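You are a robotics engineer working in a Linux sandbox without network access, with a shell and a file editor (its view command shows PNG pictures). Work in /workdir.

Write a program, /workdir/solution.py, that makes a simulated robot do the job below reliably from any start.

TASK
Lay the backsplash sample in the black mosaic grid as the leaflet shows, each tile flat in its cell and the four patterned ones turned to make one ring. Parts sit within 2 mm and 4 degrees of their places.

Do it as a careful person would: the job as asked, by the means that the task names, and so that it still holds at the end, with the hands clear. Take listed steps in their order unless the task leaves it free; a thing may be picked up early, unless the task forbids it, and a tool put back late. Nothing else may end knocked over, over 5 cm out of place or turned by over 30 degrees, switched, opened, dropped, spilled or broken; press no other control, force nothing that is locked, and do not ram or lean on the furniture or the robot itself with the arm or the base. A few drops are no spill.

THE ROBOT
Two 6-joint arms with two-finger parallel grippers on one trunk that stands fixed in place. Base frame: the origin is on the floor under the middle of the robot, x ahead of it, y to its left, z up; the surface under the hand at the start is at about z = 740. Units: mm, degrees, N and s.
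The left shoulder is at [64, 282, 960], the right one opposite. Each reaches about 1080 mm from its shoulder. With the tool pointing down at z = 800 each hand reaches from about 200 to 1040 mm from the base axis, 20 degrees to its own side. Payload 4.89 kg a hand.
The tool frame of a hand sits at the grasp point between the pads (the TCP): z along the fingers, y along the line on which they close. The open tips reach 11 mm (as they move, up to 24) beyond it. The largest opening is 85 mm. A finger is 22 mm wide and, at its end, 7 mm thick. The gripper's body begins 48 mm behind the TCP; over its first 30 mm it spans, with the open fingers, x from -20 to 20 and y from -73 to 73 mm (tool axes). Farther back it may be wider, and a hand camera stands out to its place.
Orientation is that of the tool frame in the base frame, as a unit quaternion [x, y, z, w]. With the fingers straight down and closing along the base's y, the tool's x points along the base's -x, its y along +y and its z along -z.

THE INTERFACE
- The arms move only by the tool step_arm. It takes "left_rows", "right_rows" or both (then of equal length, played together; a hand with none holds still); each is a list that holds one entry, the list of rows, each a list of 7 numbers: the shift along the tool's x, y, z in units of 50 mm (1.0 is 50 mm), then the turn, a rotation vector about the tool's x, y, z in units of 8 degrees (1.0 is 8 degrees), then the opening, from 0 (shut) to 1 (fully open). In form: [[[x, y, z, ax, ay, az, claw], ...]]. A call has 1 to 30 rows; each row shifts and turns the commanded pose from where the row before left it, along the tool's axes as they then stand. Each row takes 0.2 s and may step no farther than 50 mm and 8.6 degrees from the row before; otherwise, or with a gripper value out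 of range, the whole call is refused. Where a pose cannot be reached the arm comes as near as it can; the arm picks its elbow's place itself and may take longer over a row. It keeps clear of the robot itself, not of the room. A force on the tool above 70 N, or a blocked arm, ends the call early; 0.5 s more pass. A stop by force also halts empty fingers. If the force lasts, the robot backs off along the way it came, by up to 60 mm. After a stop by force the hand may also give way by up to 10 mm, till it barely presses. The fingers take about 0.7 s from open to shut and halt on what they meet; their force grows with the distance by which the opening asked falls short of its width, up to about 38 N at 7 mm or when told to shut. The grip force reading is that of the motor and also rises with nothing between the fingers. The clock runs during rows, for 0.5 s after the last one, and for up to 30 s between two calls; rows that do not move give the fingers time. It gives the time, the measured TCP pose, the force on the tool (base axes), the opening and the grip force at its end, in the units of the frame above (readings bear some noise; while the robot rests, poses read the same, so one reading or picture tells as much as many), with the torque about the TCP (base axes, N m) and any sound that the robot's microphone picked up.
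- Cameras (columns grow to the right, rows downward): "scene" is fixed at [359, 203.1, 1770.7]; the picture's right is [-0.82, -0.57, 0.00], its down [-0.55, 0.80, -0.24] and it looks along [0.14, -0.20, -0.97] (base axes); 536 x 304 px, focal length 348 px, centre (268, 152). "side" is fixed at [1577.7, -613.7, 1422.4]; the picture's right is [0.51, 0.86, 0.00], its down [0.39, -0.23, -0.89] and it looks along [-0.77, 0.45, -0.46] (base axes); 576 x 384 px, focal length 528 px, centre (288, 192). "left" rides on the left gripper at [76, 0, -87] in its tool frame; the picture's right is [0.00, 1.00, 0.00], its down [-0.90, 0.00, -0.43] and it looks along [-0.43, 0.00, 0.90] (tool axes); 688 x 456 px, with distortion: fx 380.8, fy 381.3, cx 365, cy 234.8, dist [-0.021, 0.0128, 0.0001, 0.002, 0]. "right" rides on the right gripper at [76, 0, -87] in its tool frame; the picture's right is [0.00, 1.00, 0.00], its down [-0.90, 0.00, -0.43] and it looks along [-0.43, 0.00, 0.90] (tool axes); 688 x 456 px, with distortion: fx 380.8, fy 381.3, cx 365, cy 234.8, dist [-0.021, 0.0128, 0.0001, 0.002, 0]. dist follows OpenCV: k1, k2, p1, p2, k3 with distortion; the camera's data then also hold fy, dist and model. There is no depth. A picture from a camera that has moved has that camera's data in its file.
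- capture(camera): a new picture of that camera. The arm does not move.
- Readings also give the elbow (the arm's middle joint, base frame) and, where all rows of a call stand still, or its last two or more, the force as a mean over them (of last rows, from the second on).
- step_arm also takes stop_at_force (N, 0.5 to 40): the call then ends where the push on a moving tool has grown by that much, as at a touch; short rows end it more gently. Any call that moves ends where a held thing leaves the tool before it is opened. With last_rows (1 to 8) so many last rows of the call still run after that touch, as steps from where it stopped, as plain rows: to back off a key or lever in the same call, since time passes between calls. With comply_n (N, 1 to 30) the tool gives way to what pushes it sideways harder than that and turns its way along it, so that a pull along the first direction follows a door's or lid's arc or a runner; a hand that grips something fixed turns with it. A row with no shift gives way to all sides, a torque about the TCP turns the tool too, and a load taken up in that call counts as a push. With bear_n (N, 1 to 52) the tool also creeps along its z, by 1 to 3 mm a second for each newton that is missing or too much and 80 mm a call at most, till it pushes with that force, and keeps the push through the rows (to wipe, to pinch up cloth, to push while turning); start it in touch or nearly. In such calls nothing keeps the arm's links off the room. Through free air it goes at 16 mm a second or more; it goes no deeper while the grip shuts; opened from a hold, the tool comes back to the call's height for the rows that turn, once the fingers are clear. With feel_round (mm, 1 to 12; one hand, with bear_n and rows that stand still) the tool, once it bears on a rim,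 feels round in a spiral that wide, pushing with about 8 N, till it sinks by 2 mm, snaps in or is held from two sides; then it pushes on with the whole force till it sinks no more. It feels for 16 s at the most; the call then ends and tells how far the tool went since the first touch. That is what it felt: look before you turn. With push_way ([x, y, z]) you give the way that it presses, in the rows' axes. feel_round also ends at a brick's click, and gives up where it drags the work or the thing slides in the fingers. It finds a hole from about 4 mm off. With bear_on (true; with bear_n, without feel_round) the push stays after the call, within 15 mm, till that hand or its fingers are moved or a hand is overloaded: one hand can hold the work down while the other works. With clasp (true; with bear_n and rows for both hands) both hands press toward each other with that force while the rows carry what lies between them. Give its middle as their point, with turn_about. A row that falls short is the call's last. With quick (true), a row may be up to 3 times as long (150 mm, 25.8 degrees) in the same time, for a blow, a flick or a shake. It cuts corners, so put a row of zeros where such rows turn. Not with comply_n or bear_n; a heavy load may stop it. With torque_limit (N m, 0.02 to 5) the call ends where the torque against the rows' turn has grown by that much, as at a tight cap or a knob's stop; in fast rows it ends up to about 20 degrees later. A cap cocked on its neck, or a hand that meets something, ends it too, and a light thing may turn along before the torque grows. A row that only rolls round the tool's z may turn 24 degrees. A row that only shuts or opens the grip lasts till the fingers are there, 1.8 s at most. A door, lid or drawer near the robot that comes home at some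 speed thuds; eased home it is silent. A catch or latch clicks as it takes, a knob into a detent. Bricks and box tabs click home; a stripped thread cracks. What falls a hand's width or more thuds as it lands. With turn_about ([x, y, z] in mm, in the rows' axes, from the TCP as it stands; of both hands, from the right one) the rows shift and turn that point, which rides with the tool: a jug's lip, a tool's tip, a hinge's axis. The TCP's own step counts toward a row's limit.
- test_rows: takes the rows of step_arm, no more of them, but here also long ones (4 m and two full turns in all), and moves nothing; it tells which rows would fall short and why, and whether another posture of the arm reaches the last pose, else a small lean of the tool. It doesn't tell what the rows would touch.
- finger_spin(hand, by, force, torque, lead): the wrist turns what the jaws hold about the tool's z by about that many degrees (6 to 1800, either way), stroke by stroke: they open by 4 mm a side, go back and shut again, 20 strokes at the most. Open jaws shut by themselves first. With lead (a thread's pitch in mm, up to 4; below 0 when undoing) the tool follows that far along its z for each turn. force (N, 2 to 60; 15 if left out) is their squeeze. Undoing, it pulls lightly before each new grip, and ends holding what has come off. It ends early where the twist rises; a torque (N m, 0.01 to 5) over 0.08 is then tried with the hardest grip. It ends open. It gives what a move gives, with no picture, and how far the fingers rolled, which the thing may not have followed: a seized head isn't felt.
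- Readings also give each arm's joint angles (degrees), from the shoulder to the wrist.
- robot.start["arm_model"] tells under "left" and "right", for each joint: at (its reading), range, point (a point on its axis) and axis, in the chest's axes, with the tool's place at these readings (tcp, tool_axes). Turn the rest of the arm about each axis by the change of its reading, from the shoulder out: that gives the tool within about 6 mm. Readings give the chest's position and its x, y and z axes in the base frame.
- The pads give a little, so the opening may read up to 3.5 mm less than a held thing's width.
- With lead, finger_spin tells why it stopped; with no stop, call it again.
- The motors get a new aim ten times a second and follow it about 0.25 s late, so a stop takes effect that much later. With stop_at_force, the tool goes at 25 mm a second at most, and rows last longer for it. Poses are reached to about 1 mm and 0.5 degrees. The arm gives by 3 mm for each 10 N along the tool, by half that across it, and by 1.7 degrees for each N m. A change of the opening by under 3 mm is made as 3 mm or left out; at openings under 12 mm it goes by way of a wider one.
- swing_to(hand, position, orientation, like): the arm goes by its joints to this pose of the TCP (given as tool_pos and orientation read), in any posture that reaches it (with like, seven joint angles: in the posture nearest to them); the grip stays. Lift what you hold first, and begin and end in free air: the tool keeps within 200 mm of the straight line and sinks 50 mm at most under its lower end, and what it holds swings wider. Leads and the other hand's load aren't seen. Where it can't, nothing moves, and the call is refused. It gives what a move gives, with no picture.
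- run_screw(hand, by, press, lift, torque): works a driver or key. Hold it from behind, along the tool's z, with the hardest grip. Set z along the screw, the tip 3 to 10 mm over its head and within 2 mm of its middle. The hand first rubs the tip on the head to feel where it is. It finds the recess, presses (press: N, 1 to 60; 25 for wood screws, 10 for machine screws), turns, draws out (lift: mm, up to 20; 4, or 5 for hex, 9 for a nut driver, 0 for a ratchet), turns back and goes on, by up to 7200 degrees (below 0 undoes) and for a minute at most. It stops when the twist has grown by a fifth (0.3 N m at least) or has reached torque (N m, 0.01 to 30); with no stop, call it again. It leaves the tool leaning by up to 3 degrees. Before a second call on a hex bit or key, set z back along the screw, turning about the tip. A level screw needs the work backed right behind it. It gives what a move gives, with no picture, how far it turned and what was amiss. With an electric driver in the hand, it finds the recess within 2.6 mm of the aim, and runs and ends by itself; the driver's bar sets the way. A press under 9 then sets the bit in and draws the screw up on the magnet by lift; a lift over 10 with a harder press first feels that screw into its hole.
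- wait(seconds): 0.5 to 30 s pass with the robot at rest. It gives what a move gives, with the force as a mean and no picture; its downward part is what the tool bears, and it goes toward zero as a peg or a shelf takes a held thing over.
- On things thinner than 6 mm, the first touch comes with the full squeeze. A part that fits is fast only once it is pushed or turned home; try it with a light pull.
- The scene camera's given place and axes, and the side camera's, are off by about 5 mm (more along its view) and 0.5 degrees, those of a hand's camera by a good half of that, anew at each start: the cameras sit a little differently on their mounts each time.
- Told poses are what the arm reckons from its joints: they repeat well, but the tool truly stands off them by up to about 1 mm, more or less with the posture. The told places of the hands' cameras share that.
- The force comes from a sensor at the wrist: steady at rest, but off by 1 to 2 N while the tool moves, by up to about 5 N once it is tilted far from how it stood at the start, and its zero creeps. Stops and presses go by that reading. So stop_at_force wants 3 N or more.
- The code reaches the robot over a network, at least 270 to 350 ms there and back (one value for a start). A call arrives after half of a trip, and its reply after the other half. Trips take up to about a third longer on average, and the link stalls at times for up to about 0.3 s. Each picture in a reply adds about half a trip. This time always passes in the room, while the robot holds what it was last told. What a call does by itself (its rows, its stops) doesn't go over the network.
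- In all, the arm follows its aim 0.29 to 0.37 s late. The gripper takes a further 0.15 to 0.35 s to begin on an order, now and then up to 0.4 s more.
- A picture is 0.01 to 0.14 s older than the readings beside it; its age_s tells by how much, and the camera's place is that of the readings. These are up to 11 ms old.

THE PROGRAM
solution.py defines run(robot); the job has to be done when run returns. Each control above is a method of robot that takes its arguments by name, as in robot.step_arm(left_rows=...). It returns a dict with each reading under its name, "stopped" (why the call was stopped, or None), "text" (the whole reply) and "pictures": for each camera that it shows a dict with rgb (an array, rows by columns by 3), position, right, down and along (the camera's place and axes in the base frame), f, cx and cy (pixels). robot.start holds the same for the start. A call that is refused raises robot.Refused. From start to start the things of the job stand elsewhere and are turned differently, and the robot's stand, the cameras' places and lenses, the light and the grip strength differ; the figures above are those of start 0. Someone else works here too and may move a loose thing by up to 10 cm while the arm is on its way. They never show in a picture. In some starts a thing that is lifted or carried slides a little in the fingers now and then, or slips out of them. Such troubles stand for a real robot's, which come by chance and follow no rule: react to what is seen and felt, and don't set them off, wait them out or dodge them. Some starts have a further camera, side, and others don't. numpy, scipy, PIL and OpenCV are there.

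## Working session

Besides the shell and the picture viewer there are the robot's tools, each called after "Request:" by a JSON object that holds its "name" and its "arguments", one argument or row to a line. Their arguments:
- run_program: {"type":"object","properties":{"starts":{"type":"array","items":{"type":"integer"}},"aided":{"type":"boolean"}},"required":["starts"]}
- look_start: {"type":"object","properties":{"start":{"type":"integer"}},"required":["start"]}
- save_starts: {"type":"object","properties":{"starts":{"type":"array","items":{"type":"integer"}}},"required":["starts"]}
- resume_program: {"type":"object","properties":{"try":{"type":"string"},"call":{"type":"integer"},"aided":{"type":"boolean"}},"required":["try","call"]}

Start 0 reads:
t: 0.0
left_tool_pos: [567.2, 298.4, 1025.3]
left_orientation: [0.001, 1.0, 0.001, 0.001]
left_ft_force: [0.2, 0.2, -0.3]
left_ft_torque: [-0.03, 0.03, 0.0]
left_gripper_width: 85.2
left_grasp_force: 0.0
left_joint angles: [-1.4, 4.0, 0.0, 103.4, 107.4, 90.1, -1.5]
left_elbow: [89.9, 413.9, 1384.0]
right_tool_pos: [608.3, -92.5, 1042.5]
right_orientation: [0.0, 1.0, 0.0, 0.0]
right_ft_force: [0.2, 0.2, 0.1]
right_ft_torque: [-0.03, 0.03, 0.0]
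right_gripper_width: 85.2
right_grasp_force: 0.0
right_joint angles: [18.7, 19.2, 0.0, 82.1, 101.3, 90.0, 18.7]
right_elbow: [190.1, -368.0, 1361.0]
chest position: [0.0, -0.0, 960.0]
chest axes: [[1.0, -0.0002, 0.0], [0.0002, 1.0, 0.0], [0.0, 0.0, 1.0]]
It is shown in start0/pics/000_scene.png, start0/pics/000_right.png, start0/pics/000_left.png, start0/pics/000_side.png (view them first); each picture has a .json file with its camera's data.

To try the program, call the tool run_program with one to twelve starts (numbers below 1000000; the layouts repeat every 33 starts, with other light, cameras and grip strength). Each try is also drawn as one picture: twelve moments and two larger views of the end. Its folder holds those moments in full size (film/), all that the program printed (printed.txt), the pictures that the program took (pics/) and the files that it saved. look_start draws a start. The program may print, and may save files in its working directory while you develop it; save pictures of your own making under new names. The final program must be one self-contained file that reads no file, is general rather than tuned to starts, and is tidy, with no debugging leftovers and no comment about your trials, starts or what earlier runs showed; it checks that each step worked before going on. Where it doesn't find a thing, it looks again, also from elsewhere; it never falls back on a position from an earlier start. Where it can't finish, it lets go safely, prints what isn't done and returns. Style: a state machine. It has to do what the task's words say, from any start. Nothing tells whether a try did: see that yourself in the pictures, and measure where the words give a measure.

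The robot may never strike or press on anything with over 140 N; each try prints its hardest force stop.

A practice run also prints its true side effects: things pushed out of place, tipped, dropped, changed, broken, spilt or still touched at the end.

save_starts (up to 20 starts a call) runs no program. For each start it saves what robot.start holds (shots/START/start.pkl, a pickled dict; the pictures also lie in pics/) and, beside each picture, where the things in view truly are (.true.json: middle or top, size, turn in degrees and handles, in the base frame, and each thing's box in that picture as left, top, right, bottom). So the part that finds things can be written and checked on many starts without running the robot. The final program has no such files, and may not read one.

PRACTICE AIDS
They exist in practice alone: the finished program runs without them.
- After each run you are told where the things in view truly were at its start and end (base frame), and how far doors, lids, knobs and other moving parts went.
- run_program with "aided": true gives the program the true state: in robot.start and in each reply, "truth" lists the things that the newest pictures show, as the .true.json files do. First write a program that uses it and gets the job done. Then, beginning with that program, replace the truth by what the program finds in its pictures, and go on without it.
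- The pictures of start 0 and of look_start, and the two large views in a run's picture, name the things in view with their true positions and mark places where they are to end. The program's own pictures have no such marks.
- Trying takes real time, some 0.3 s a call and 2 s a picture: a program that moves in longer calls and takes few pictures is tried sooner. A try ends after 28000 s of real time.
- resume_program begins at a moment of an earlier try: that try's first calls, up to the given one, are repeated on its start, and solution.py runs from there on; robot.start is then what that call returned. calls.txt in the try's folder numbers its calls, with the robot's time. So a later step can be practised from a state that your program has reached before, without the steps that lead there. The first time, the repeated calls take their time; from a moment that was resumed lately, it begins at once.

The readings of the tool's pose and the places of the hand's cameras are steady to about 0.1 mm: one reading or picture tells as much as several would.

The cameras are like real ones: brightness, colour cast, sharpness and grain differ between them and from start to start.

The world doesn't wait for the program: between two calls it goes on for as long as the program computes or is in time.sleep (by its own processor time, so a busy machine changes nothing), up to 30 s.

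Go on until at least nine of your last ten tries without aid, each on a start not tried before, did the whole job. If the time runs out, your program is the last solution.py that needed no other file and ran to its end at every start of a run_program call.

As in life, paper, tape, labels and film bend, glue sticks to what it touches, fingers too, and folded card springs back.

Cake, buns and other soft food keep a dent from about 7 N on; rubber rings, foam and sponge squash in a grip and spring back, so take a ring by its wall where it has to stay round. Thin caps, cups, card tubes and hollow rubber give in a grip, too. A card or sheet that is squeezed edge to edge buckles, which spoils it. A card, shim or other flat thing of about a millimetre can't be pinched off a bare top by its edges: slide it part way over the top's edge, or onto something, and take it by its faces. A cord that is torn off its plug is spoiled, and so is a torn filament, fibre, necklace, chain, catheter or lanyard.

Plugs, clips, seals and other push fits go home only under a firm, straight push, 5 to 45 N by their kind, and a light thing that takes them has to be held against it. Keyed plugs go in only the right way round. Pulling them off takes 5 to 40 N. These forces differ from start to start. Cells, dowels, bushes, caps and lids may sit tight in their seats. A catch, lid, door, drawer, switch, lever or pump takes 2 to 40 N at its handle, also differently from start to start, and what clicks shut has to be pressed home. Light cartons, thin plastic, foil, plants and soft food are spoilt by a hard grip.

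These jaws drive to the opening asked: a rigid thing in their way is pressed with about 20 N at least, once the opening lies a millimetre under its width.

```bash
cd /workdir; ls -laR . | head -60; for f in start0/pics/*.json; do echo $f; cat $f; echo; done; nproc; python3 -c "import cv2, numpy, scipy; print(cv2.__version__, numpy.__version__, scipy.__version__)"
```

```text
.:
total 16
drwxr-xr-x  4 agent agent 4096 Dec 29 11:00 .
drwxr-xr-x 22 root  root  4096 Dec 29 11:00 ..
drwxr-xr-x  2 agent agent 4096 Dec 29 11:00 pics
drwxr-xr-x  3 agent agent 4096 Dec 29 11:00 start0

./pics:
total 8
drwxr-xr-x 2 agent agent 4096 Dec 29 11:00 .
drwxr-xr-x 4 agent agent 4096 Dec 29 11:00 ..

./start0:
total 12
drwxr-xr-x 3 agent agent 4096 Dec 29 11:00 .
drwxr-xr-x 4 agent agent 4096 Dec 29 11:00 ..
drwxr-xr-x 2 agent agent 4096 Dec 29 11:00 pics

./start0/pics:
total 1448
drwxr-xr-x 2 agent agent   4096 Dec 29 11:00 .
drwxr-xr-x 3 agent agent   4096 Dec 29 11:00 ..
-rw-r--r-- 1 agent agent    267 Jan  1  1970 000_left.json
-rw-r--r-- 1 agent agent 452960 Jan  1  1970 000_left.png
-rw-r--r-- 1 agent agent    265 Jan  1  1970 000_right.json
-rw-r--r-- 1 agent agent 335376 Jan  1  1970 000_right.png
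-rw-r--r-- 1 agent agent    196 Jan  1  1970 000_scene.json
-rw-r--r-- 1 agent agent 259527 Jan  1  1970 000_scene.png
-rw-r--r-- 1 agent agent    195 Jan  1  1970 000_side.json
-rw-r--r-- 1 agent agent 404626 Jan  1  1970 000_side.png
start0/pics/000_left.json
{"position": [491.2, 299.2, 1111.4], "right": [0.0016, 1.0, 0.0011], "down": [0.902, -0.0019, 0.4318], "along": [0.4318, 0.0003, -0.902], "f": 380.8, "cx": 365.0, "cy": 234.8, "fy": 381.3, "dist": [-0.021, 0.0128, 0.0001, 0.002, 0], "model": "radial", "age_s": 0.043}
start0/pics/000_right.json
{"position": [531.2, -92.8, 1129.6], "right": [-0.0009, 1.0, 0.0003], "down": [0.9029, 0.0006, 0.43], "along": [0.43, 0.0006, -0.9029], "f": 380.8, "cx": 365.0, "cy": 234.8, "fy": 381.3, "dist": [-0.021, 0.0128, 0.0001, 0.002, 0], "model": "radial", "age_s": 0.033}
start0/pics/000_scene.json
{"position": [359.0, 203.1, 1770.7], "right": [-0.8235, -0.5673, 0.0], "down": [-0.5508, 0.7995, -0.2397], "along": [0.136, -0.1974, -0.9708], "f": 347.9, "cx": 268.0, "cy": 152.0, "age_s": 0.041}
start0/pics/000_side.json
{"position": [1577.7, -613.7, 1422.4], "right": [0.5052, 0.863, 0.0], "down": [0.3936, -0.2304, -0.8899], "along": [-0.768, 0.4496, -0.4561], "f": 527.5, "cx": 288.0, "cy": 192.0, "age_s": 0.042}
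2
4.12.0 2.3.5 1.16.1
```

View /workdir/start0/pics/000_scene.png

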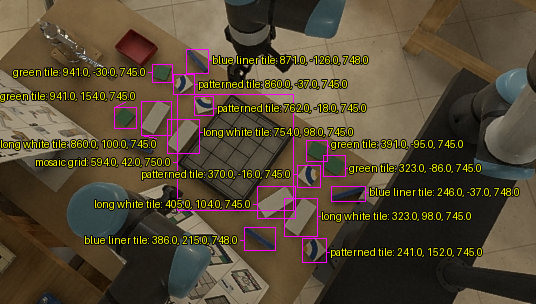

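View /workdir/start0/pics/000_right.png

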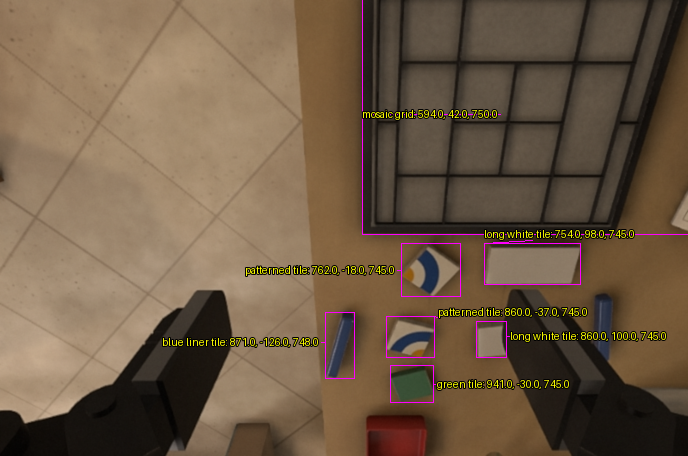

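View /workdir/start0/pics/000_left.png

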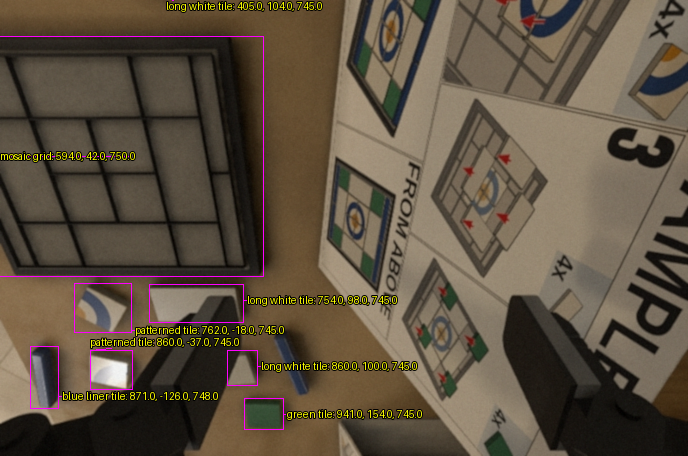

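View /workdir/start0/pics/000_side.png

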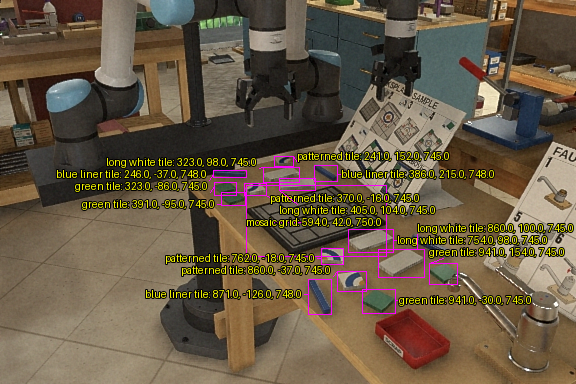

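Request:
{"name": "save_starts", "arguments": {
  "starts": [0,1,2,3,4,5,6,7,8,9,10,11,12,13,14,15,16,17,18,19]
}}

```text
shots/0: start.pkl, pics/000_scene.true.json, pics/000_right.true.json, pics/000_left.true.json, pics/000_side.true.json
shots/1: start.pkl, pics/000_scene.true.json, pics/000_right.true.json, pics/000_left.true.json, pics/000_side.true.json
shots/2: start.pkl, pics/000_scene.true.json, pics/000_right.true.json, pics/000_left.true.json, pics/000_side.true.json
shots/3: start.pkl, pics/000_scene.true.json, pics/000_right.true.json, pics/000_left.true.json, pics/000_side.true.json
shots/4: start.pkl, pics/000_scene.true.json, pics/000_right.true.json, pics/000_left.true.json, pics/000_side.true.json
shots/5: start.pkl, pics/000_scene.true.json, pics/000_right.true.json, pics/000_left.true.json, pics/000_side.true.json
shots/6: start.pkl, pics/000_scene.true.json, pics/000_right.true.json, pics/000_left.true.json, pics/000_side.true.json
shots/7: start.pkl, pics/000_scene.true.json, pics/000_right.true.json, pics/000_left.true.json, pics/000_side.true.json
shots/8: start.pkl, pics/000_scene.true.json, pics/000_right.true.json, pics/000_left.true.json, pics/000_side.true.json
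shots/9: start.pkl, pics/000_scene.true.json, pics/000_right.true.json, pics/000_left.true.json, pics/000_side.true.json
shots/10: start.pkl, pics/000_scene.true.json, pics/000_right.true.json, pics/000_left.true.json, pics/000_side.true.json
shots/11: start.pkl, pics/000_scene.true.json, pics/000_right.true.json, pics/000_left.true.json, pics/000_side.true.json
shots/12: start.pkl, pics/000_scene.true.json, pics/000_right.true.json, pics/000_left.true.json, pics/000_side.true.json
shots/13: start.pkl, pics/000_scene.true.json, pics/000_right.true.json, pics/000_left.true.json, pics/000_side.true.json
shots/14: start.pkl, pics/000_scene.true.json, pics/000_right.true.json, pics/000_left.true.json, pics/000_side.true.json
shots/15: start.pkl, pics/000_scene.true.json, pics/000_right.true.json, pics/000_left.true.json, pics/000_side.true.json
shots/16: start.pkl, pics/000_scene.true.json, pics/000_right.true.json, pics/000_left.true.json, pics/000_side.true.json
shots/17: start.pkl, pics/000_scene.true.json, pics/000_right.true.json, pics/000_left.true.json, pics/000_side.true.json
shots/18: start.pkl, pics/000_scene.true.json, pics/000_right.true.json, pics/000_left.true.json, pics/000_side.true.json
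shots/19: start.pkl, pics/000_scene.true.json, pics/000_right.true.json, pics/000_left.true.json, pics/000_side.true.json
```

Request:
{"name": "look_start", "arguments": {
  "start": 1
}}

```text
t: 0.0
left_tool_pos: [559.2, 198.0, 1005.4]
left_orientation: [0.002, 1.0, -0.001, -0.002]
left_ft_force: [0.1, -0.1, -0.2]
left_ft_torque: [0.02, 0.02, 0.0]
left_gripper_width: 85.1
left_grasp_force: 0.1
left_joint angles: [9.7, 8.3, 0.0, 101.5, 109.7, 89.8, 9.5]
left_elbow: [119.0, 403.2, 1381.0]
right_tool_pos: [606.4, -317.0, 1005.5]
right_orientation: [0.0, 1.0, 0.0, 0.0]
right_ft_force: [0.0, -0.1, -0.1]
right_ft_torque: [0.01, 0.0, 0.0]
right_gripper_width: 85.1
right_grasp_force: 0.0
right_joint angles: [-3.2, 9.6, 0.0, 100.0, 109.6, 90.0, -3.2]
right_elbow: [131.0, -416.8, 1379.3]
chest position: [0.1, 0.1, 959.9]
chest axes: [[1.0, -0.0004, 0.0], [0.0004, 1.0, 0.0], [0.0, 0.0, 1.0]]
pictures: runs/002_start1/pics/000_scene.png, runs/002_start1/pics/000_right.png, runs/002_start1/pics/000_left.png, runs/002_start1/pics/000_side.png
```

Request:
{"name": "save_starts", "arguments": {
  "starts": [20,21,22,23,24,25,26,27,28,29,30,31,32]
}}

```text
shots/20: start.pkl, pics/000_scene.true.json, pics/000_right.true.json, pics/000_left.true.json, pics/000_side.true.json
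shots/21: start.pkl, pics/000_scene.true.json, pics/000_right.true.json, pics/000_left.true.json, pics/000_side.true.json
shots/22: start.pkl, pics/000_scene.true.json, pics/000_right.true.json, pics/000_left.true.json, pics/000_side.true.json
shots/23: start.pkl, pics/000_scene.true.json, pics/000_right.true.json, pics/000_left.true.json, pics/000_side.true.json
shots/24: start.pkl, pics/000_scene.true.json, pics/000_right.true.json, pics/000_left.true.json, pics/000_side.true.json
shots/25: start.pkl, pics/000_scene.true.json, pics/000_right.true.json, pics/000_left.true.json, pics/000_side.true.json
shots/26: start.pkl, pics/000_scene.true.json, pics/000_right.true.json, pics/000_left.true.json, pics/000_side.true.json
shots/27: start.pkl, pics/000_scene.true.json, pics/000_right.true.json, pics/000_left.true.json, pics/000_side.true.json
shots/28: start.pkl, pics/000_scene.true.json, pics/000_right.true.json, pics/000_left.true.json, pics/000_side.true.json
shots/29: start.pkl, pics/000_scene.true.json, pics/000_right.true.json, pics/000_left.true.json, pics/000_side.true.json
shots/30: start.pkl, pics/000_scene.true.json, pics/000_right.true.json, pics/000_left.true.json, pics/000_side.true.json
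shots/31: start.pkl, pics/000_scene.true.json, pics/000_right.true.json, pics/000_left.true.json, pics/000_side.true.json
shots/32: start.pkl, pics/000_scene.true.json, pics/000_right.true.json, pics/000_left.true.json, pics/000_side.true.json
```

```bash
cd /workdir; ls shots/0 shots/0/pics; cat shots/0/pics/000_scene.true.json; python3 -c "
import pickle
s=pickle.load(open('shots/0/start.pkl','rb'))
for k,v in s.items():
    if k=='pictures':
        for c,p in v.items(): print(c,{a:(b if a!='rgb' else b.shape) for a,b in p.items()})
    else: print(k,':',v)
"
```

```text
shots/0:
pics
start.pkl

shots/0/pics:
000_left.json
000_left.png
000_left.true.json
000_right.json
000_right.png
000_right.true.json
000_scene.json
000_scene.png
000_scene.true.json
000_side.json
000_side.png
000_side.true.json
{"time_s": 0.0, "things": [{"name": "mosaic grid", "centre": [594.0, 42.0, 750.0], "size": [236.0, 276.0, 20.0], "yaw": 0.0, "tilt": 0, "foot_top_z": [740.0, 760.0], "box": [177, 94, 293, 210]}, {"name": "patterned tile", "centre": [370.0, -16.0, 745.0], "size": [48.0, 48.0, 10.0], "yaw": -4.0, "tilt": 0, "foot_top_z": [740.0, 750.0], "box": [297, 165, 320, 187]}, {"name": "long white tile", "centre": [405.0, 104.0, 745.0], "size": [100.0, 48.0, 10.0], "yaw": 67.0, "tilt": 0, "foot_top_z": [740.0, 750.0], "box": [257, 186, 295, 218]}, {"name": "green tile", "centre": [391.0, -95.0, 745.0], "size": [48.0, 48.0, 10.0], "yaw": -83.0, "tilt": 0, "foot_top_z": [740.0, 750.0], "box": [306, 140, 327, 161]}, {"name": "blue liner tile", "centre": [246.0, -37.0, 748.0], "size": [100.0, 16.0, 16.0], "yaw": 52.0, "tilt": 0, "foot_top_z": [740.0, 756.0], "box": [331, 186, 365, 201]}, {"name": "patterned tile", "centre": [762.0, -18.0, 745.0], "size": [48.0, 48.0, 10.0], "yaw": 53.0, "tilt":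 0, "foot_top_z": [740.0, 750.0], "box": [194, 96, 213, 115]}, {"name": "long white tile", "centre": [754.0, 98.0, 745.0], "size": [100.0, 48.0, 10.0], "yaw": 90.0, "tilt": 0, "foot_top_z": [740.0, 750.0], "box": [167, 119, 199, 153]}, {"name": "green tile", "centre": [941.0, -30.0, 745.0], "size": [48.0, 48.0, 10.0], "yaw": 108.0, "tilt": 0, "foot_top_z": [740.0, 750.0], "box": [152, 64, 172, 82]}, {"name": "blue liner tile", "centre": [871.0, -126.0, 748.0], "size": [100.0, 16.0, 16.0], "yaw": 165.0, "tilt": 0, "foot_top_z": [740.0, 756.0], "box": [186, 49, 208, 73]}, {"name": "patterned tile", "centre": [241.0, 152.0, 745.0], "size": [48.0, 48.0, 10.0], "yaw": 165.0, "tilt": 0, "foot_top_z": [740.0, 750.0], "box": [302, 238, 326, 262]}, {"name": "long white tile", "centre": [323.0, 98.0, 745.0], "size": [100.0, 48.0, 10.0], "yaw": 90.0, "tilt": 0, "foot_top_z": [740.0, 750.0], "box": [284, 198, 317, 236]}, {"name": "green tile", "centre": [323.0, -86.0, 745.0], "size": [48.0, 48.0, 10.0], "yaw": 0.0, "tilt": 0, "foot_top_z": [740.0, 750.0], "box": [323, 155, 345, 176]}, {"name": "blue liner tile", "centre": [386.0, 215.0, 748.0], "size": [100.0, 16.0, 16.0], "yaw": 1.0, "tilt": 0, "foot_top_z": [740.0, 756.0], "box": [244, 227, 275, 250]}, {"name": "patterned tile", "centre": [860.0, -37.0, 745.0], "size": [48.0, 48.0, 10.0], "yaw": 163.0, "tilt": 0, "foot_top_z": [740.0, 750.0], "box": [173, 74, 194, 94]}, {"name": "long white tile", "centre": [860.0, 100.0, 745.0], "size": [100.0, 48.0, 10.0], "yaw": 97.0, "tilt": 0, "foot_top_z": [740.0, 750.0], "box": [141, 101, 171, 135]}, {"name": "green tile", "centre": [941.0, 154.0, 745.0], "size": [48.0, 48.0, 10.0], "yaw": 88.0, "tilt": 0, "foot_top_z": [740.0, 750.0], "box": [114, 107, 136, 128]}]}stopped : None
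text : t: 0.0
left_tool_pos: [567.2, 298.4, 1025.3]
left_orientation: [0.001, 1.0, 0.001, 0.001]
left_ft_force: [0.2, 0.2, -0.3]
left_ft_torque: [-0.03, 0.03, 0.0]
left_gripper_width: 85.2
left_grasp_force: 0.0
left_joint angles: [-1.4, 4.0, 0.0, 103.4, 107.4, 90.1, -1.5]
left_elbow: [89.9, 413.9, 1384.0]
right_tool_pos: [608.3, -92.5, 1042.5]
right_orientation: [0.0, 1.0, 0.0, 0.0]
right_ft_force: [0.2, 0.2, 0.1]
right_ft_torque: [-0.03, 0.03, 0.0]
right_gripper_width: 85.2
right_grasp_force: 0.0
right_joint angles: [18.7, 19.2, 0.0, 82.1, 101.3, 90.0, 18.7]
right_elbow: [190.1, -368.0, 1361.0]
chest position: [0.0, -0.0, 960.0]
chest axes: [[1.0, -0.0002, 0.0], [0.0002, 1.0, 0.0], [0.0, 0.0, 1.0]]
t : 0.0
left_tool_pos : [567.2, 298.4, 1025.3]
left_orientation : [0.001, 1.0, 0.001, 0.001]
left_ft_force : [0.2, 0.2, -0.3]
left_ft_torque : [-0.03, 0.03, 0.0]
left_gripper_width : 85.2
left_grasp_force : 0.0
left_joint angles : [-1.4, 4.0, 0.0, 103.4, 107.4, 90.1, -1.5]
left_elbow : [89.9, 413.9, 1384.0]
right_tool_pos : [608.3, -92.5, 1042.5]
right_orientation : [0.0, 1.0, 0.0, 0.0]
right_ft_force : [0.2, 0.2, 0.1]
right_ft_torque : [-0.03, 0.03, 0.0]
right_gripper_width : 85.2
right_grasp_force : 0.0
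right_joint angles : [18.7, 19.2, 0.0, 82.1, 101.3, 90.0, 18.7]
right_elbow : [190.1, -368.0, 1361.0]
chest position : [0.0, -0.0, 960.0]
chest axes : [[1.0, -0.0002, 0.0], [0.0002, 1.0, 0.0], [0.0, 0.0, 1.0]]
scene {'position': array([ 359. ,  203.1, 1770.7]), 'right': array([-0.8235, -0.5673,  0.    ]), 'down': array([-0.5508,  0.7995, -0.2397]), 'along': array([ 0.136 , -0.1974, -0.9708]), 'f': 347.9, 'cx': 268.0, 'cy': 152.0, 'age_s': 0.041, 'rgb': (304, 536, 3)}
right {'position': array([ 531.2,  -92.8, 1129.6]), 'right': array([-9.e-04,  1.e+00,  3.e-04]), 'down': array([9.029e-01, 6.000e-04, 4.300e-01]), 'along': array([ 4.300e-01,  6.000e-04, -9.029e-01]), 'f': 380.8, 'cx': 365.0, 'cy': 234.8, 'fy': 381.3, 'dist': array([-0.021 ,  0.0128,  0.0001,  0.002 ,  0.    ]), 'model': 'radial', 'age_s': 0.033, 'rgb': (456, 688, 3)}
left {'position': array([ 491.2,  299.2, 1111.4]), 'right': array([0.0016, 1.    , 0.0011]), 'down': array([ 0.902 , -0.0019,  0.4318]), 'along': array([ 4.318e-01,  3.000e-04, -9.020e-01]), 'f': 380.8, 'cx': 365.0, 'cy': 234.8, 'fy': 381.3, 'dist': array([-0.021 ,  0.0128,  0.0001,  0.002 ,  0.    ]), 'model': 'radial', 'age_s': 0.043, 'rgb': (456, 688, 3)}
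side {'position': array([1577.7, -613.7, 1422.4]), 'right': array([0.5052, 0.863 , 0.    ]), 'down': array([ 0.3936, -0.2304, -0.8899]), 'along': array([-0.768 ,  0.4496, -0.4561]), 'f': 527.5, 'cx': 288.0, 'cy': 192.0, 'age_s': 0.042, 'rgb': (384, 576, 3)}
arm_model : {'left': {'at': [-1.38, 4.0, 0.01, 103.36, 107.45, 90.07, -1.51], 'range': [[-170.0, 170.0], [-95.0, 112.0], [0.0, 0.0], [2.0, 164.0], [-66.0, 273.0], [-170.0, 170.0], [-175.0, 175.0]], 'point': [[60.0, 420.0, 0.0], [63.3, 282.0, 0.0], [63.3, 282.0, 0.0], [89.8, 413.7, 424.0], [463.8, 422.7, 307.0], [466.9, 295.8, 307.0], [567.0, 298.3, 207.2]], 'axis': [[0.0, 0.0, -1.0], [-0.0241, 0.9997, 0.0], [0.0, 0.0, 0.0], [-0.0241, 0.9997, 0.0], [0.0241, -0.9997, 0.0], [0.9997, 0.0241, 0.0016], [-0.0015, -0.0013, 1.0]], 'slides': [False, False, False, False, False, False, False], 'tcp': [567.2, 298.5, 65.1], 'tool_axes': [[-1.0, 0.0022, -0.0015], [0.0022, 1.0, 0.0013], [0.0015, 0.0013, -1.0]]}, 'right': {'at': [18.74, 19.24, 0.0, 82.06, 101.31, 89.96, 18.73], 'range': [[-170.0, 170.0], [-95.0, 112.0], [0.0, 0.0], [2.0, 164.0], [-66.0, 273.0], [-170.0, 170.0], [-175.0, 175.0]], 'point': [[60.0, -420.0, 0.0], [15.7, -289.3, 0.0], [15.7, -289.3, 0.0], [190.4, -368.4, 401.3], [554.4, -244.9, 324.4], [513.6, -124.6, 324.4], [608.3, -92.4, 224.4]], 'axis': [[0.0, 0.0, 1.0], [-0.3212, 0.947, 0.0], [0.0, 0.0, 0.0], [-0.3212, 0.947, 0.0], [0.3212, -0.947, 0.0], [-0.947, -0.3212, -0.0001], [-0.0001, 0.0007, -1.0]], 'slides': [False, False, False, False, False, False, False], 'tcp': [608.3, -92.3, 82.4], 'tool_axes': [[-1.0, -0.0001, 0.0001], [-0.0001, 1.0, 0.0007], [-0.0001, 0.0007, -1.0]]}}
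```

View /workdir/runs/002_start1/pics/000_scene.png

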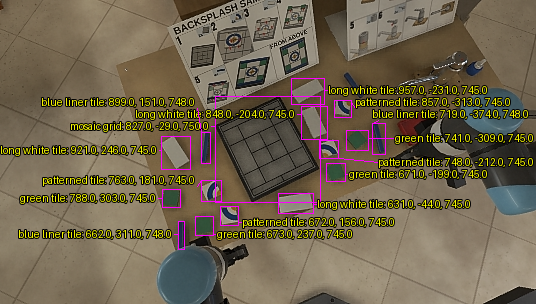

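View /workdir/runs/002_start1/pics/000_side.png

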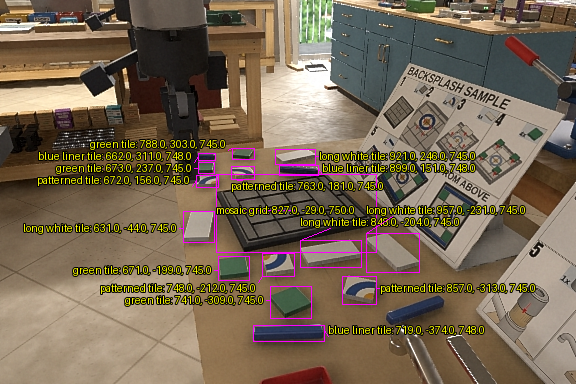

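```bash
cd /workdir; mkdir -p dev; cat > dev/common.py <<'E'
import pickle, json, glob, numpy as np, cv2
def load(s): return pickle.load(open(f'/workdir/shots/{s}/start.pkl','rb'))
def truth(s):
    seen={}
    for f in glob.glob(f'/workdir/shots/{s}/pics/*.true.json'):
        for t in json.load(open(f))['things']:
            seen[(t['name'],tuple(t['centre']))]=t
    return list(seen.values())
E
cd dev; python3 -c "
from common import *
for s in range(33):
    st=load(s); T=truth(s)
    g=[t for t in T if t['name']=='mosaic grid'][0]
    P=np.array([t['centre'] for t in T if t['name']!='mosaic grid'])
    print(s,len(T)-1,g['centre'],g['size'],g['yaw'],'x',P[:,0].min(),P[:,0].max(),'y',P[:,1].min(),P[:,1].max(),'r',np.hypot(P[:,0],P[:,1]).min().round(),np.hypot(P[:,0],P[:,1]).max().round(),list(st['pictures']),st['left_tool_pos'],st['right_tool_pos'],st['chest position'], set(t['name'] for t in T)-{'mosaic grid','green tile','patterned tile','long white tile','blue liner tile'})
ims=[load(s)['pictures']['scene']['rgb'] for s in range(33)]
print(set(i.shape for i in ims))
for k in range(3):
    M=np.zeros((304*4,536*3,3),np.uint8)
    for j,i in enumerate(ims[k*12:k*12+12]):
        i=cv2.resize(i,(536,304)); cv2.putText(i,str(k*12+j),(5,25),0,0.9,(255,255,0),2)
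        M[j//3*304:j//3*304+304,j%3*536:j%3*536+536]=i
    cv2.imwrite(f'm{k}.png',M[...,::-1])
"
```

```text
0 15 [594.0, 42.0, 750.0] [236.0, 276.0, 20.0] 0.0 x 241.0 941.0 y -126.0 215.0 r 249.0 954.0 ['scene', 'right', 'left', 'side'] [567.2, 298.4, 1025.3] [608.3, -92.5, 1042.5] [0.0, -0.0, 960.0] set()
1 15 [827.0, -29.0, 750.0] [236.0, 276.0, 20.0] -86.0 x 631.0 957.0 y -374.0 311.0 r 633.0 984.0 ['scene', 'right', 'left', 'side'] [559.2, 198.0, 1005.4] [606.4, -317.0, 1005.5] [0.1, 0.1, 959.9] set()
2 15 [730.0, -4.0, 750.0] [236.0, 276.0, 20.0] -47.0 x 458.0 1041.0 y -317.0 321.0 r 459.0 1070.0 ['scene', 'right', 'left', 'side'] [594.2, 300.2, 1078.5] [578.6, -181.9, 1022.2] [0.1, -0.0, 960.1] set()
3 15 [791.0, -27.0, 750.0] [236.0, 276.0, 20.0] 94.0 x 677.0 989.0 y -399.0 308.0 r 733.0 1034.0 ['scene', 'right', 'left', 'side'] [526.5, 192.7, 1065.0] [694.6, -252.4, 1031.4] [-0.1, 0.1, 960.2] set()
4 15 [825.0, -27.0, 750.0] [236.0, 276.0, 20.0] -95.0 x 625.0 960.0 y -405.0 300.0 r 628.0 1002.0 ['scene', 'right', 'left', 'side'] [575.6, 215.1, 981.8] [508.5, -235.1, 1070.4] [-0.1, -0.0, 960.0] set()
5 15 [746.0, -19.0, 750.0] [236.0, 276.0, 20.0] -44.0 x 435.0 971.0 y -399.0 258.0 r 453.0 981.0 ['scene', 'right', 'left', 'side'] [536.2, 164.4, 1082.8] [660.4, -261.2, 1002.9] [0.1, -0.1, 960.0] set()
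6 15 [861.0, -41.0, 750.0] [236.0, 276.0, 20.0] -89.0 x 719.0 973.0 y -446.0 301.0 r 735.0 1012.0 ['scene', 'right', 'left', 'side'] [628.8, 302.2, 995.7] [695.6, -299.0, 998.7] [0.1, 0.0, 960.0] set()
7 15 [578.0, 60.0, 750.0] [236.0, 276.0, 20.0] 0.0 x 258.0 956.0 y -115.0 212.0 r 263.0 964.0 ['scene', 'right', 'left', 'side'] [678.6, 255.8, 984.1] [564.8, -248.0, 1018.2] [-0.2, 0.1, 959.9] set()
8 15 [567.0, 59.0, 750.0] [236.0, 276.0, 20.0] 2.0 x 238.0 984.0 y -109.0 167.0 r 248.0 994.0 ['scene', 'right', 'left', 'side'] [487.3, 277.4, 999.7] [681.2, -275.9, 1062.5] [0.0, -0.0, 960.1] set()
9 15 [879.0, -37.0, 750.0] [236.0, 276.0, 20.0] -91.0 x 688.0 977.0 y -418.0 290.0 r 703.0 1023.0 ['scene', 'right', 'left', 'side'] [612.6, 242.5, 1031.9] [533.1, -173.4, 1080.5] [0.0, -0.0, 960.0] set()
10 15 [840.0, -14.0, 750.0] [236.0, 276.0, 20.0] -89.0 x 626.0 968.0 y -439.0 306.0 r 643.0 999.0 ['scene', 'right', 'left', 'side'] [581.7, 260.6, 1000.4] [564.5, -303.6, 1037.1] [0.1, 0.0, 959.9] set()
11 15 [734.0, -13.0, 750.0] [236.0, 276.0, 20.0] -45.0 x 465.0 1008.0 y -262.0 267.0 r 465.0 1019.0 ['scene', 'right', 'left', 'side'] [604.3, 293.7, 991.3] [536.9, -163.7, 1063.8] [0.0, -0.3, 959.9] set()
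12 15 [810.0, -28.0, 750.0] [236.0, 276.0, 20.0] -90.0 x 627.0 1001.0 y -423.0 310.0 r 627.0 1031.0 ['scene', 'right', 'left', 'side'] [674.7, 257.2, 1051.7] [698.7, -383.8, 984.3] [-0.1, -0.1, 959.9] set()
13 15 [570.0, 75.0, 750.0] [236.0, 276.0, 20.0] -5.0 x 241.0 980.0 y -118.0 196.0 r 281.0 988.0 ['scene', 'right', 'left', 'side'] [653.1, 385.5, 1046.0] [518.9, -212.2, 1064.1] [0.1, 0.0, 960.1] set()
14 15 [812.0, -15.0, 750.0] [236.0, 276.0, 20.0] -92.0 x 620.0 916.0 y -460.0 309.0 r 625.0 1025.0 ['scene', 'right', 'left', 'side'] [620.5, 368.2, 1069.0] [535.3, -164.7, 1025.0] [0.1, -0.1, 960.0] set()
15 15 [869.0, -22.0, 750.0] [236.0, 276.0, 20.0] -89.0 x 678.0 1015.0 y -426.0 318.0 r 688.0 1052.0 ['scene', 'right', 'left', 'side'] [661.8, 248.4, 981.3] [666.7, -296.9, 1003.4] [-0.1, -0.0, 960.0] set()
16 15 [588.0, 87.0, 750.0] [236.0, 276.0, 20.0] -1.0 x 260.0 987.0 y -105.0 199.0 r 272.0 993.0 ['scene', 'right', 'left', 'side'] [655.4, 303.7, 1030.2] [632.6, -195.9, 982.1] [-0.1, 0.1, 959.9] set()
17 15 [628.0, 10.0, 750.0] [236.0, 276.0, 20.0] 0.0 x 282.0 1046.0 y -168.0 134.0 r 295.0 1048.0 ['scene', 'right', 'left', 'side'] [608.1, 175.4, 1077.3] [594.4, -364.3, 1045.8] [0.2, -0.0, 960.1] set()
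18 15 [828.0, -42.0, 750.0] [236.0, 276.0, 20.0] -90.0 x 635.0 953.0 y -413.0 302.0 r 649.0 997.0 ['scene', 'right', 'left', 'side'] [578.4, 235.4, 1084.1] [691.8, -278.3, 1040.1] [-0.0, -0.0, 960.0] set()
19 15 [578.0, 60.0, 750.0] [236.0, 276.0, 20.0] 0.0 x 239.0 921.0 y -128.0 216.0 r 251.0 927.0 ['scene', 'right', 'left', 'side'] [576.1, 321.4, 1074.7] [530.2, -181.7, 1086.4] [-0.0, -0.0, 960.0] set()
20 15 [747.0, 3.0, 750.0] [236.0, 276.0, 20.0] -40.0 x 414.0 1095.0 y -255.0 271.0 r 432.0 1122.0 ['scene', 'right', 'left', 'side'] [581.3, 274.0, 1011.4] [522.8, -200.8, 1083.0] [-0.0, 0.0, 960.1] set()
21 15 [628.0, 10.0, 750.0] [236.0, 276.0, 20.0] 0.0 x 290.0 1038.0 y -188.0 208.0 r 290.0 1042.0 ['scene', 'right', 'left', 'side'] [584.0, 189.9, 993.5] [629.0, -305.5, 1006.3] [0.0, -0.1, 960.0] set()
22 15 [793.0, -23.0, 750.0] [236.0, 276.0, 20.0] -90.0 x 622.0 955.0 y -453.0 301.0 r 650.0 1014.0 ['scene', 'right', 'left', 'side'] [617.7, 326.8, 1041.6] [608.5, -170.3, 1087.2] [-0.1, 0.1, 960.0] set()
23 15 [810.0, -28.0, 750.0] [236.0, 276.0, 20.0] -90.0 x 619.0 913.0 y -381.0 297.0 r 626.0 958.0 ['scene', 'right', 'left', 'side'] [628.4, 318.4, 994.4] [567.0, -224.2, 1071.9] [0.1, -0.1, 960.0] set()
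24 15 [631.0, 40.0, 750.0] [236.0, 276.0, 20.0] 174.0 x 295.0 956.0 y -152.0 216.0 r 296.0 963.0 ['scene', 'right', 'left', 'side'] [529.9, 183.1, 990.5] [641.8, -233.1, 1075.4] [0.1, -0.0, 959.9] set()
25 15 [827.0, -20.0, 750.0] [236.0, 276.0, 20.0] -88.0 x 643.0 898.0 y -423.0 309.0 r 662.0 993.0 ['scene', 'right', 'left', 'side'] [698.4, 253.8, 988.1] [647.0, -311.8, 1081.7] [-0.0, -0.0, 959.8] set()
26 15 [810.0, -28.0, 750.0] [236.0, 276.0, 20.0] -90.0 x 640.0 965.0 y -386.0 304.0 r 675.0 997.0 ['scene', 'right', 'left', 'side'] [522.4, 202.9, 1042.0] [534.6, -168.9, 1023.2] [0.1, -0.0, 960.0] set()
27 15 [578.0, -40.0, 750.0] [236.0, 276.0, 20.0] 0.0 x 249.0 997.0 y -225.0 99.0 r 296.0 998.0 ['scene', 'right', 'left', 'side'] [540.9, 148.1, 1044.5] [518.2, -214.0, 1019.4] [-0.2, -0.1, 960.0] set()
28 15 [628.0, 10.0, 750.0] [236.0, 276.0, 20.0] 0.0 x 289.0 1032.0 y -156.0 129.0 r 314.0 1035.0 ['scene', 'right', 'left', 'side'] [621.1, 302.3, 1076.2] [663.3, -329.0, 1054.0] [0.0, 0.1, 960.0] set()
29 15 [820.0, -29.0, 750.0] [236.0, 276.0, 20.0] -87.0 x 626.0 921.0 y -405.0 301.0 r 630.0 982.0 ['scene', 'right', 'left', 'side'] [528.5, 185.3, 995.1] [619.1, -302.3, 987.6] [0.0, -0.1, 960.1] set()
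30 15 [698.0, -36.0, 750.0] [236.0, 276.0, 20.0] -45.0 x 441.0 962.0 y -384.0 228.0 r 459.0 985.0 ['scene', 'right', 'left', 'side'] [534.7, 168.1, 1061.4] [526.4, -193.2, 1010.9] [-0.0, -0.1, 960.1] set()
31 15 [860.0, -28.0, 750.0] [236.0, 276.0, 20.0] -90.0 x 694.0 962.0 y -388.0 315.0 r 719.0 998.0 ['scene', 'right', 'left', 'side'] [505.1, 242.8, 1085.5] [597.8, -263.5, 1004.3] [0.1, 0.1, 960.0] set()
32 15 [890.0, -43.0, 750.0] [236.0, 276.0, 20.0] -90.0 x 703.0 995.0 y -387.0 297.0 r 703.0 1020.0 ['scene', 'right', 'left', 'side'] [623.7, 254.0, 1042.0] [681.4, -214.1, 1007.7] [-0.1, 0.1, 959.7] set()
{(304, 536, 3)}
```

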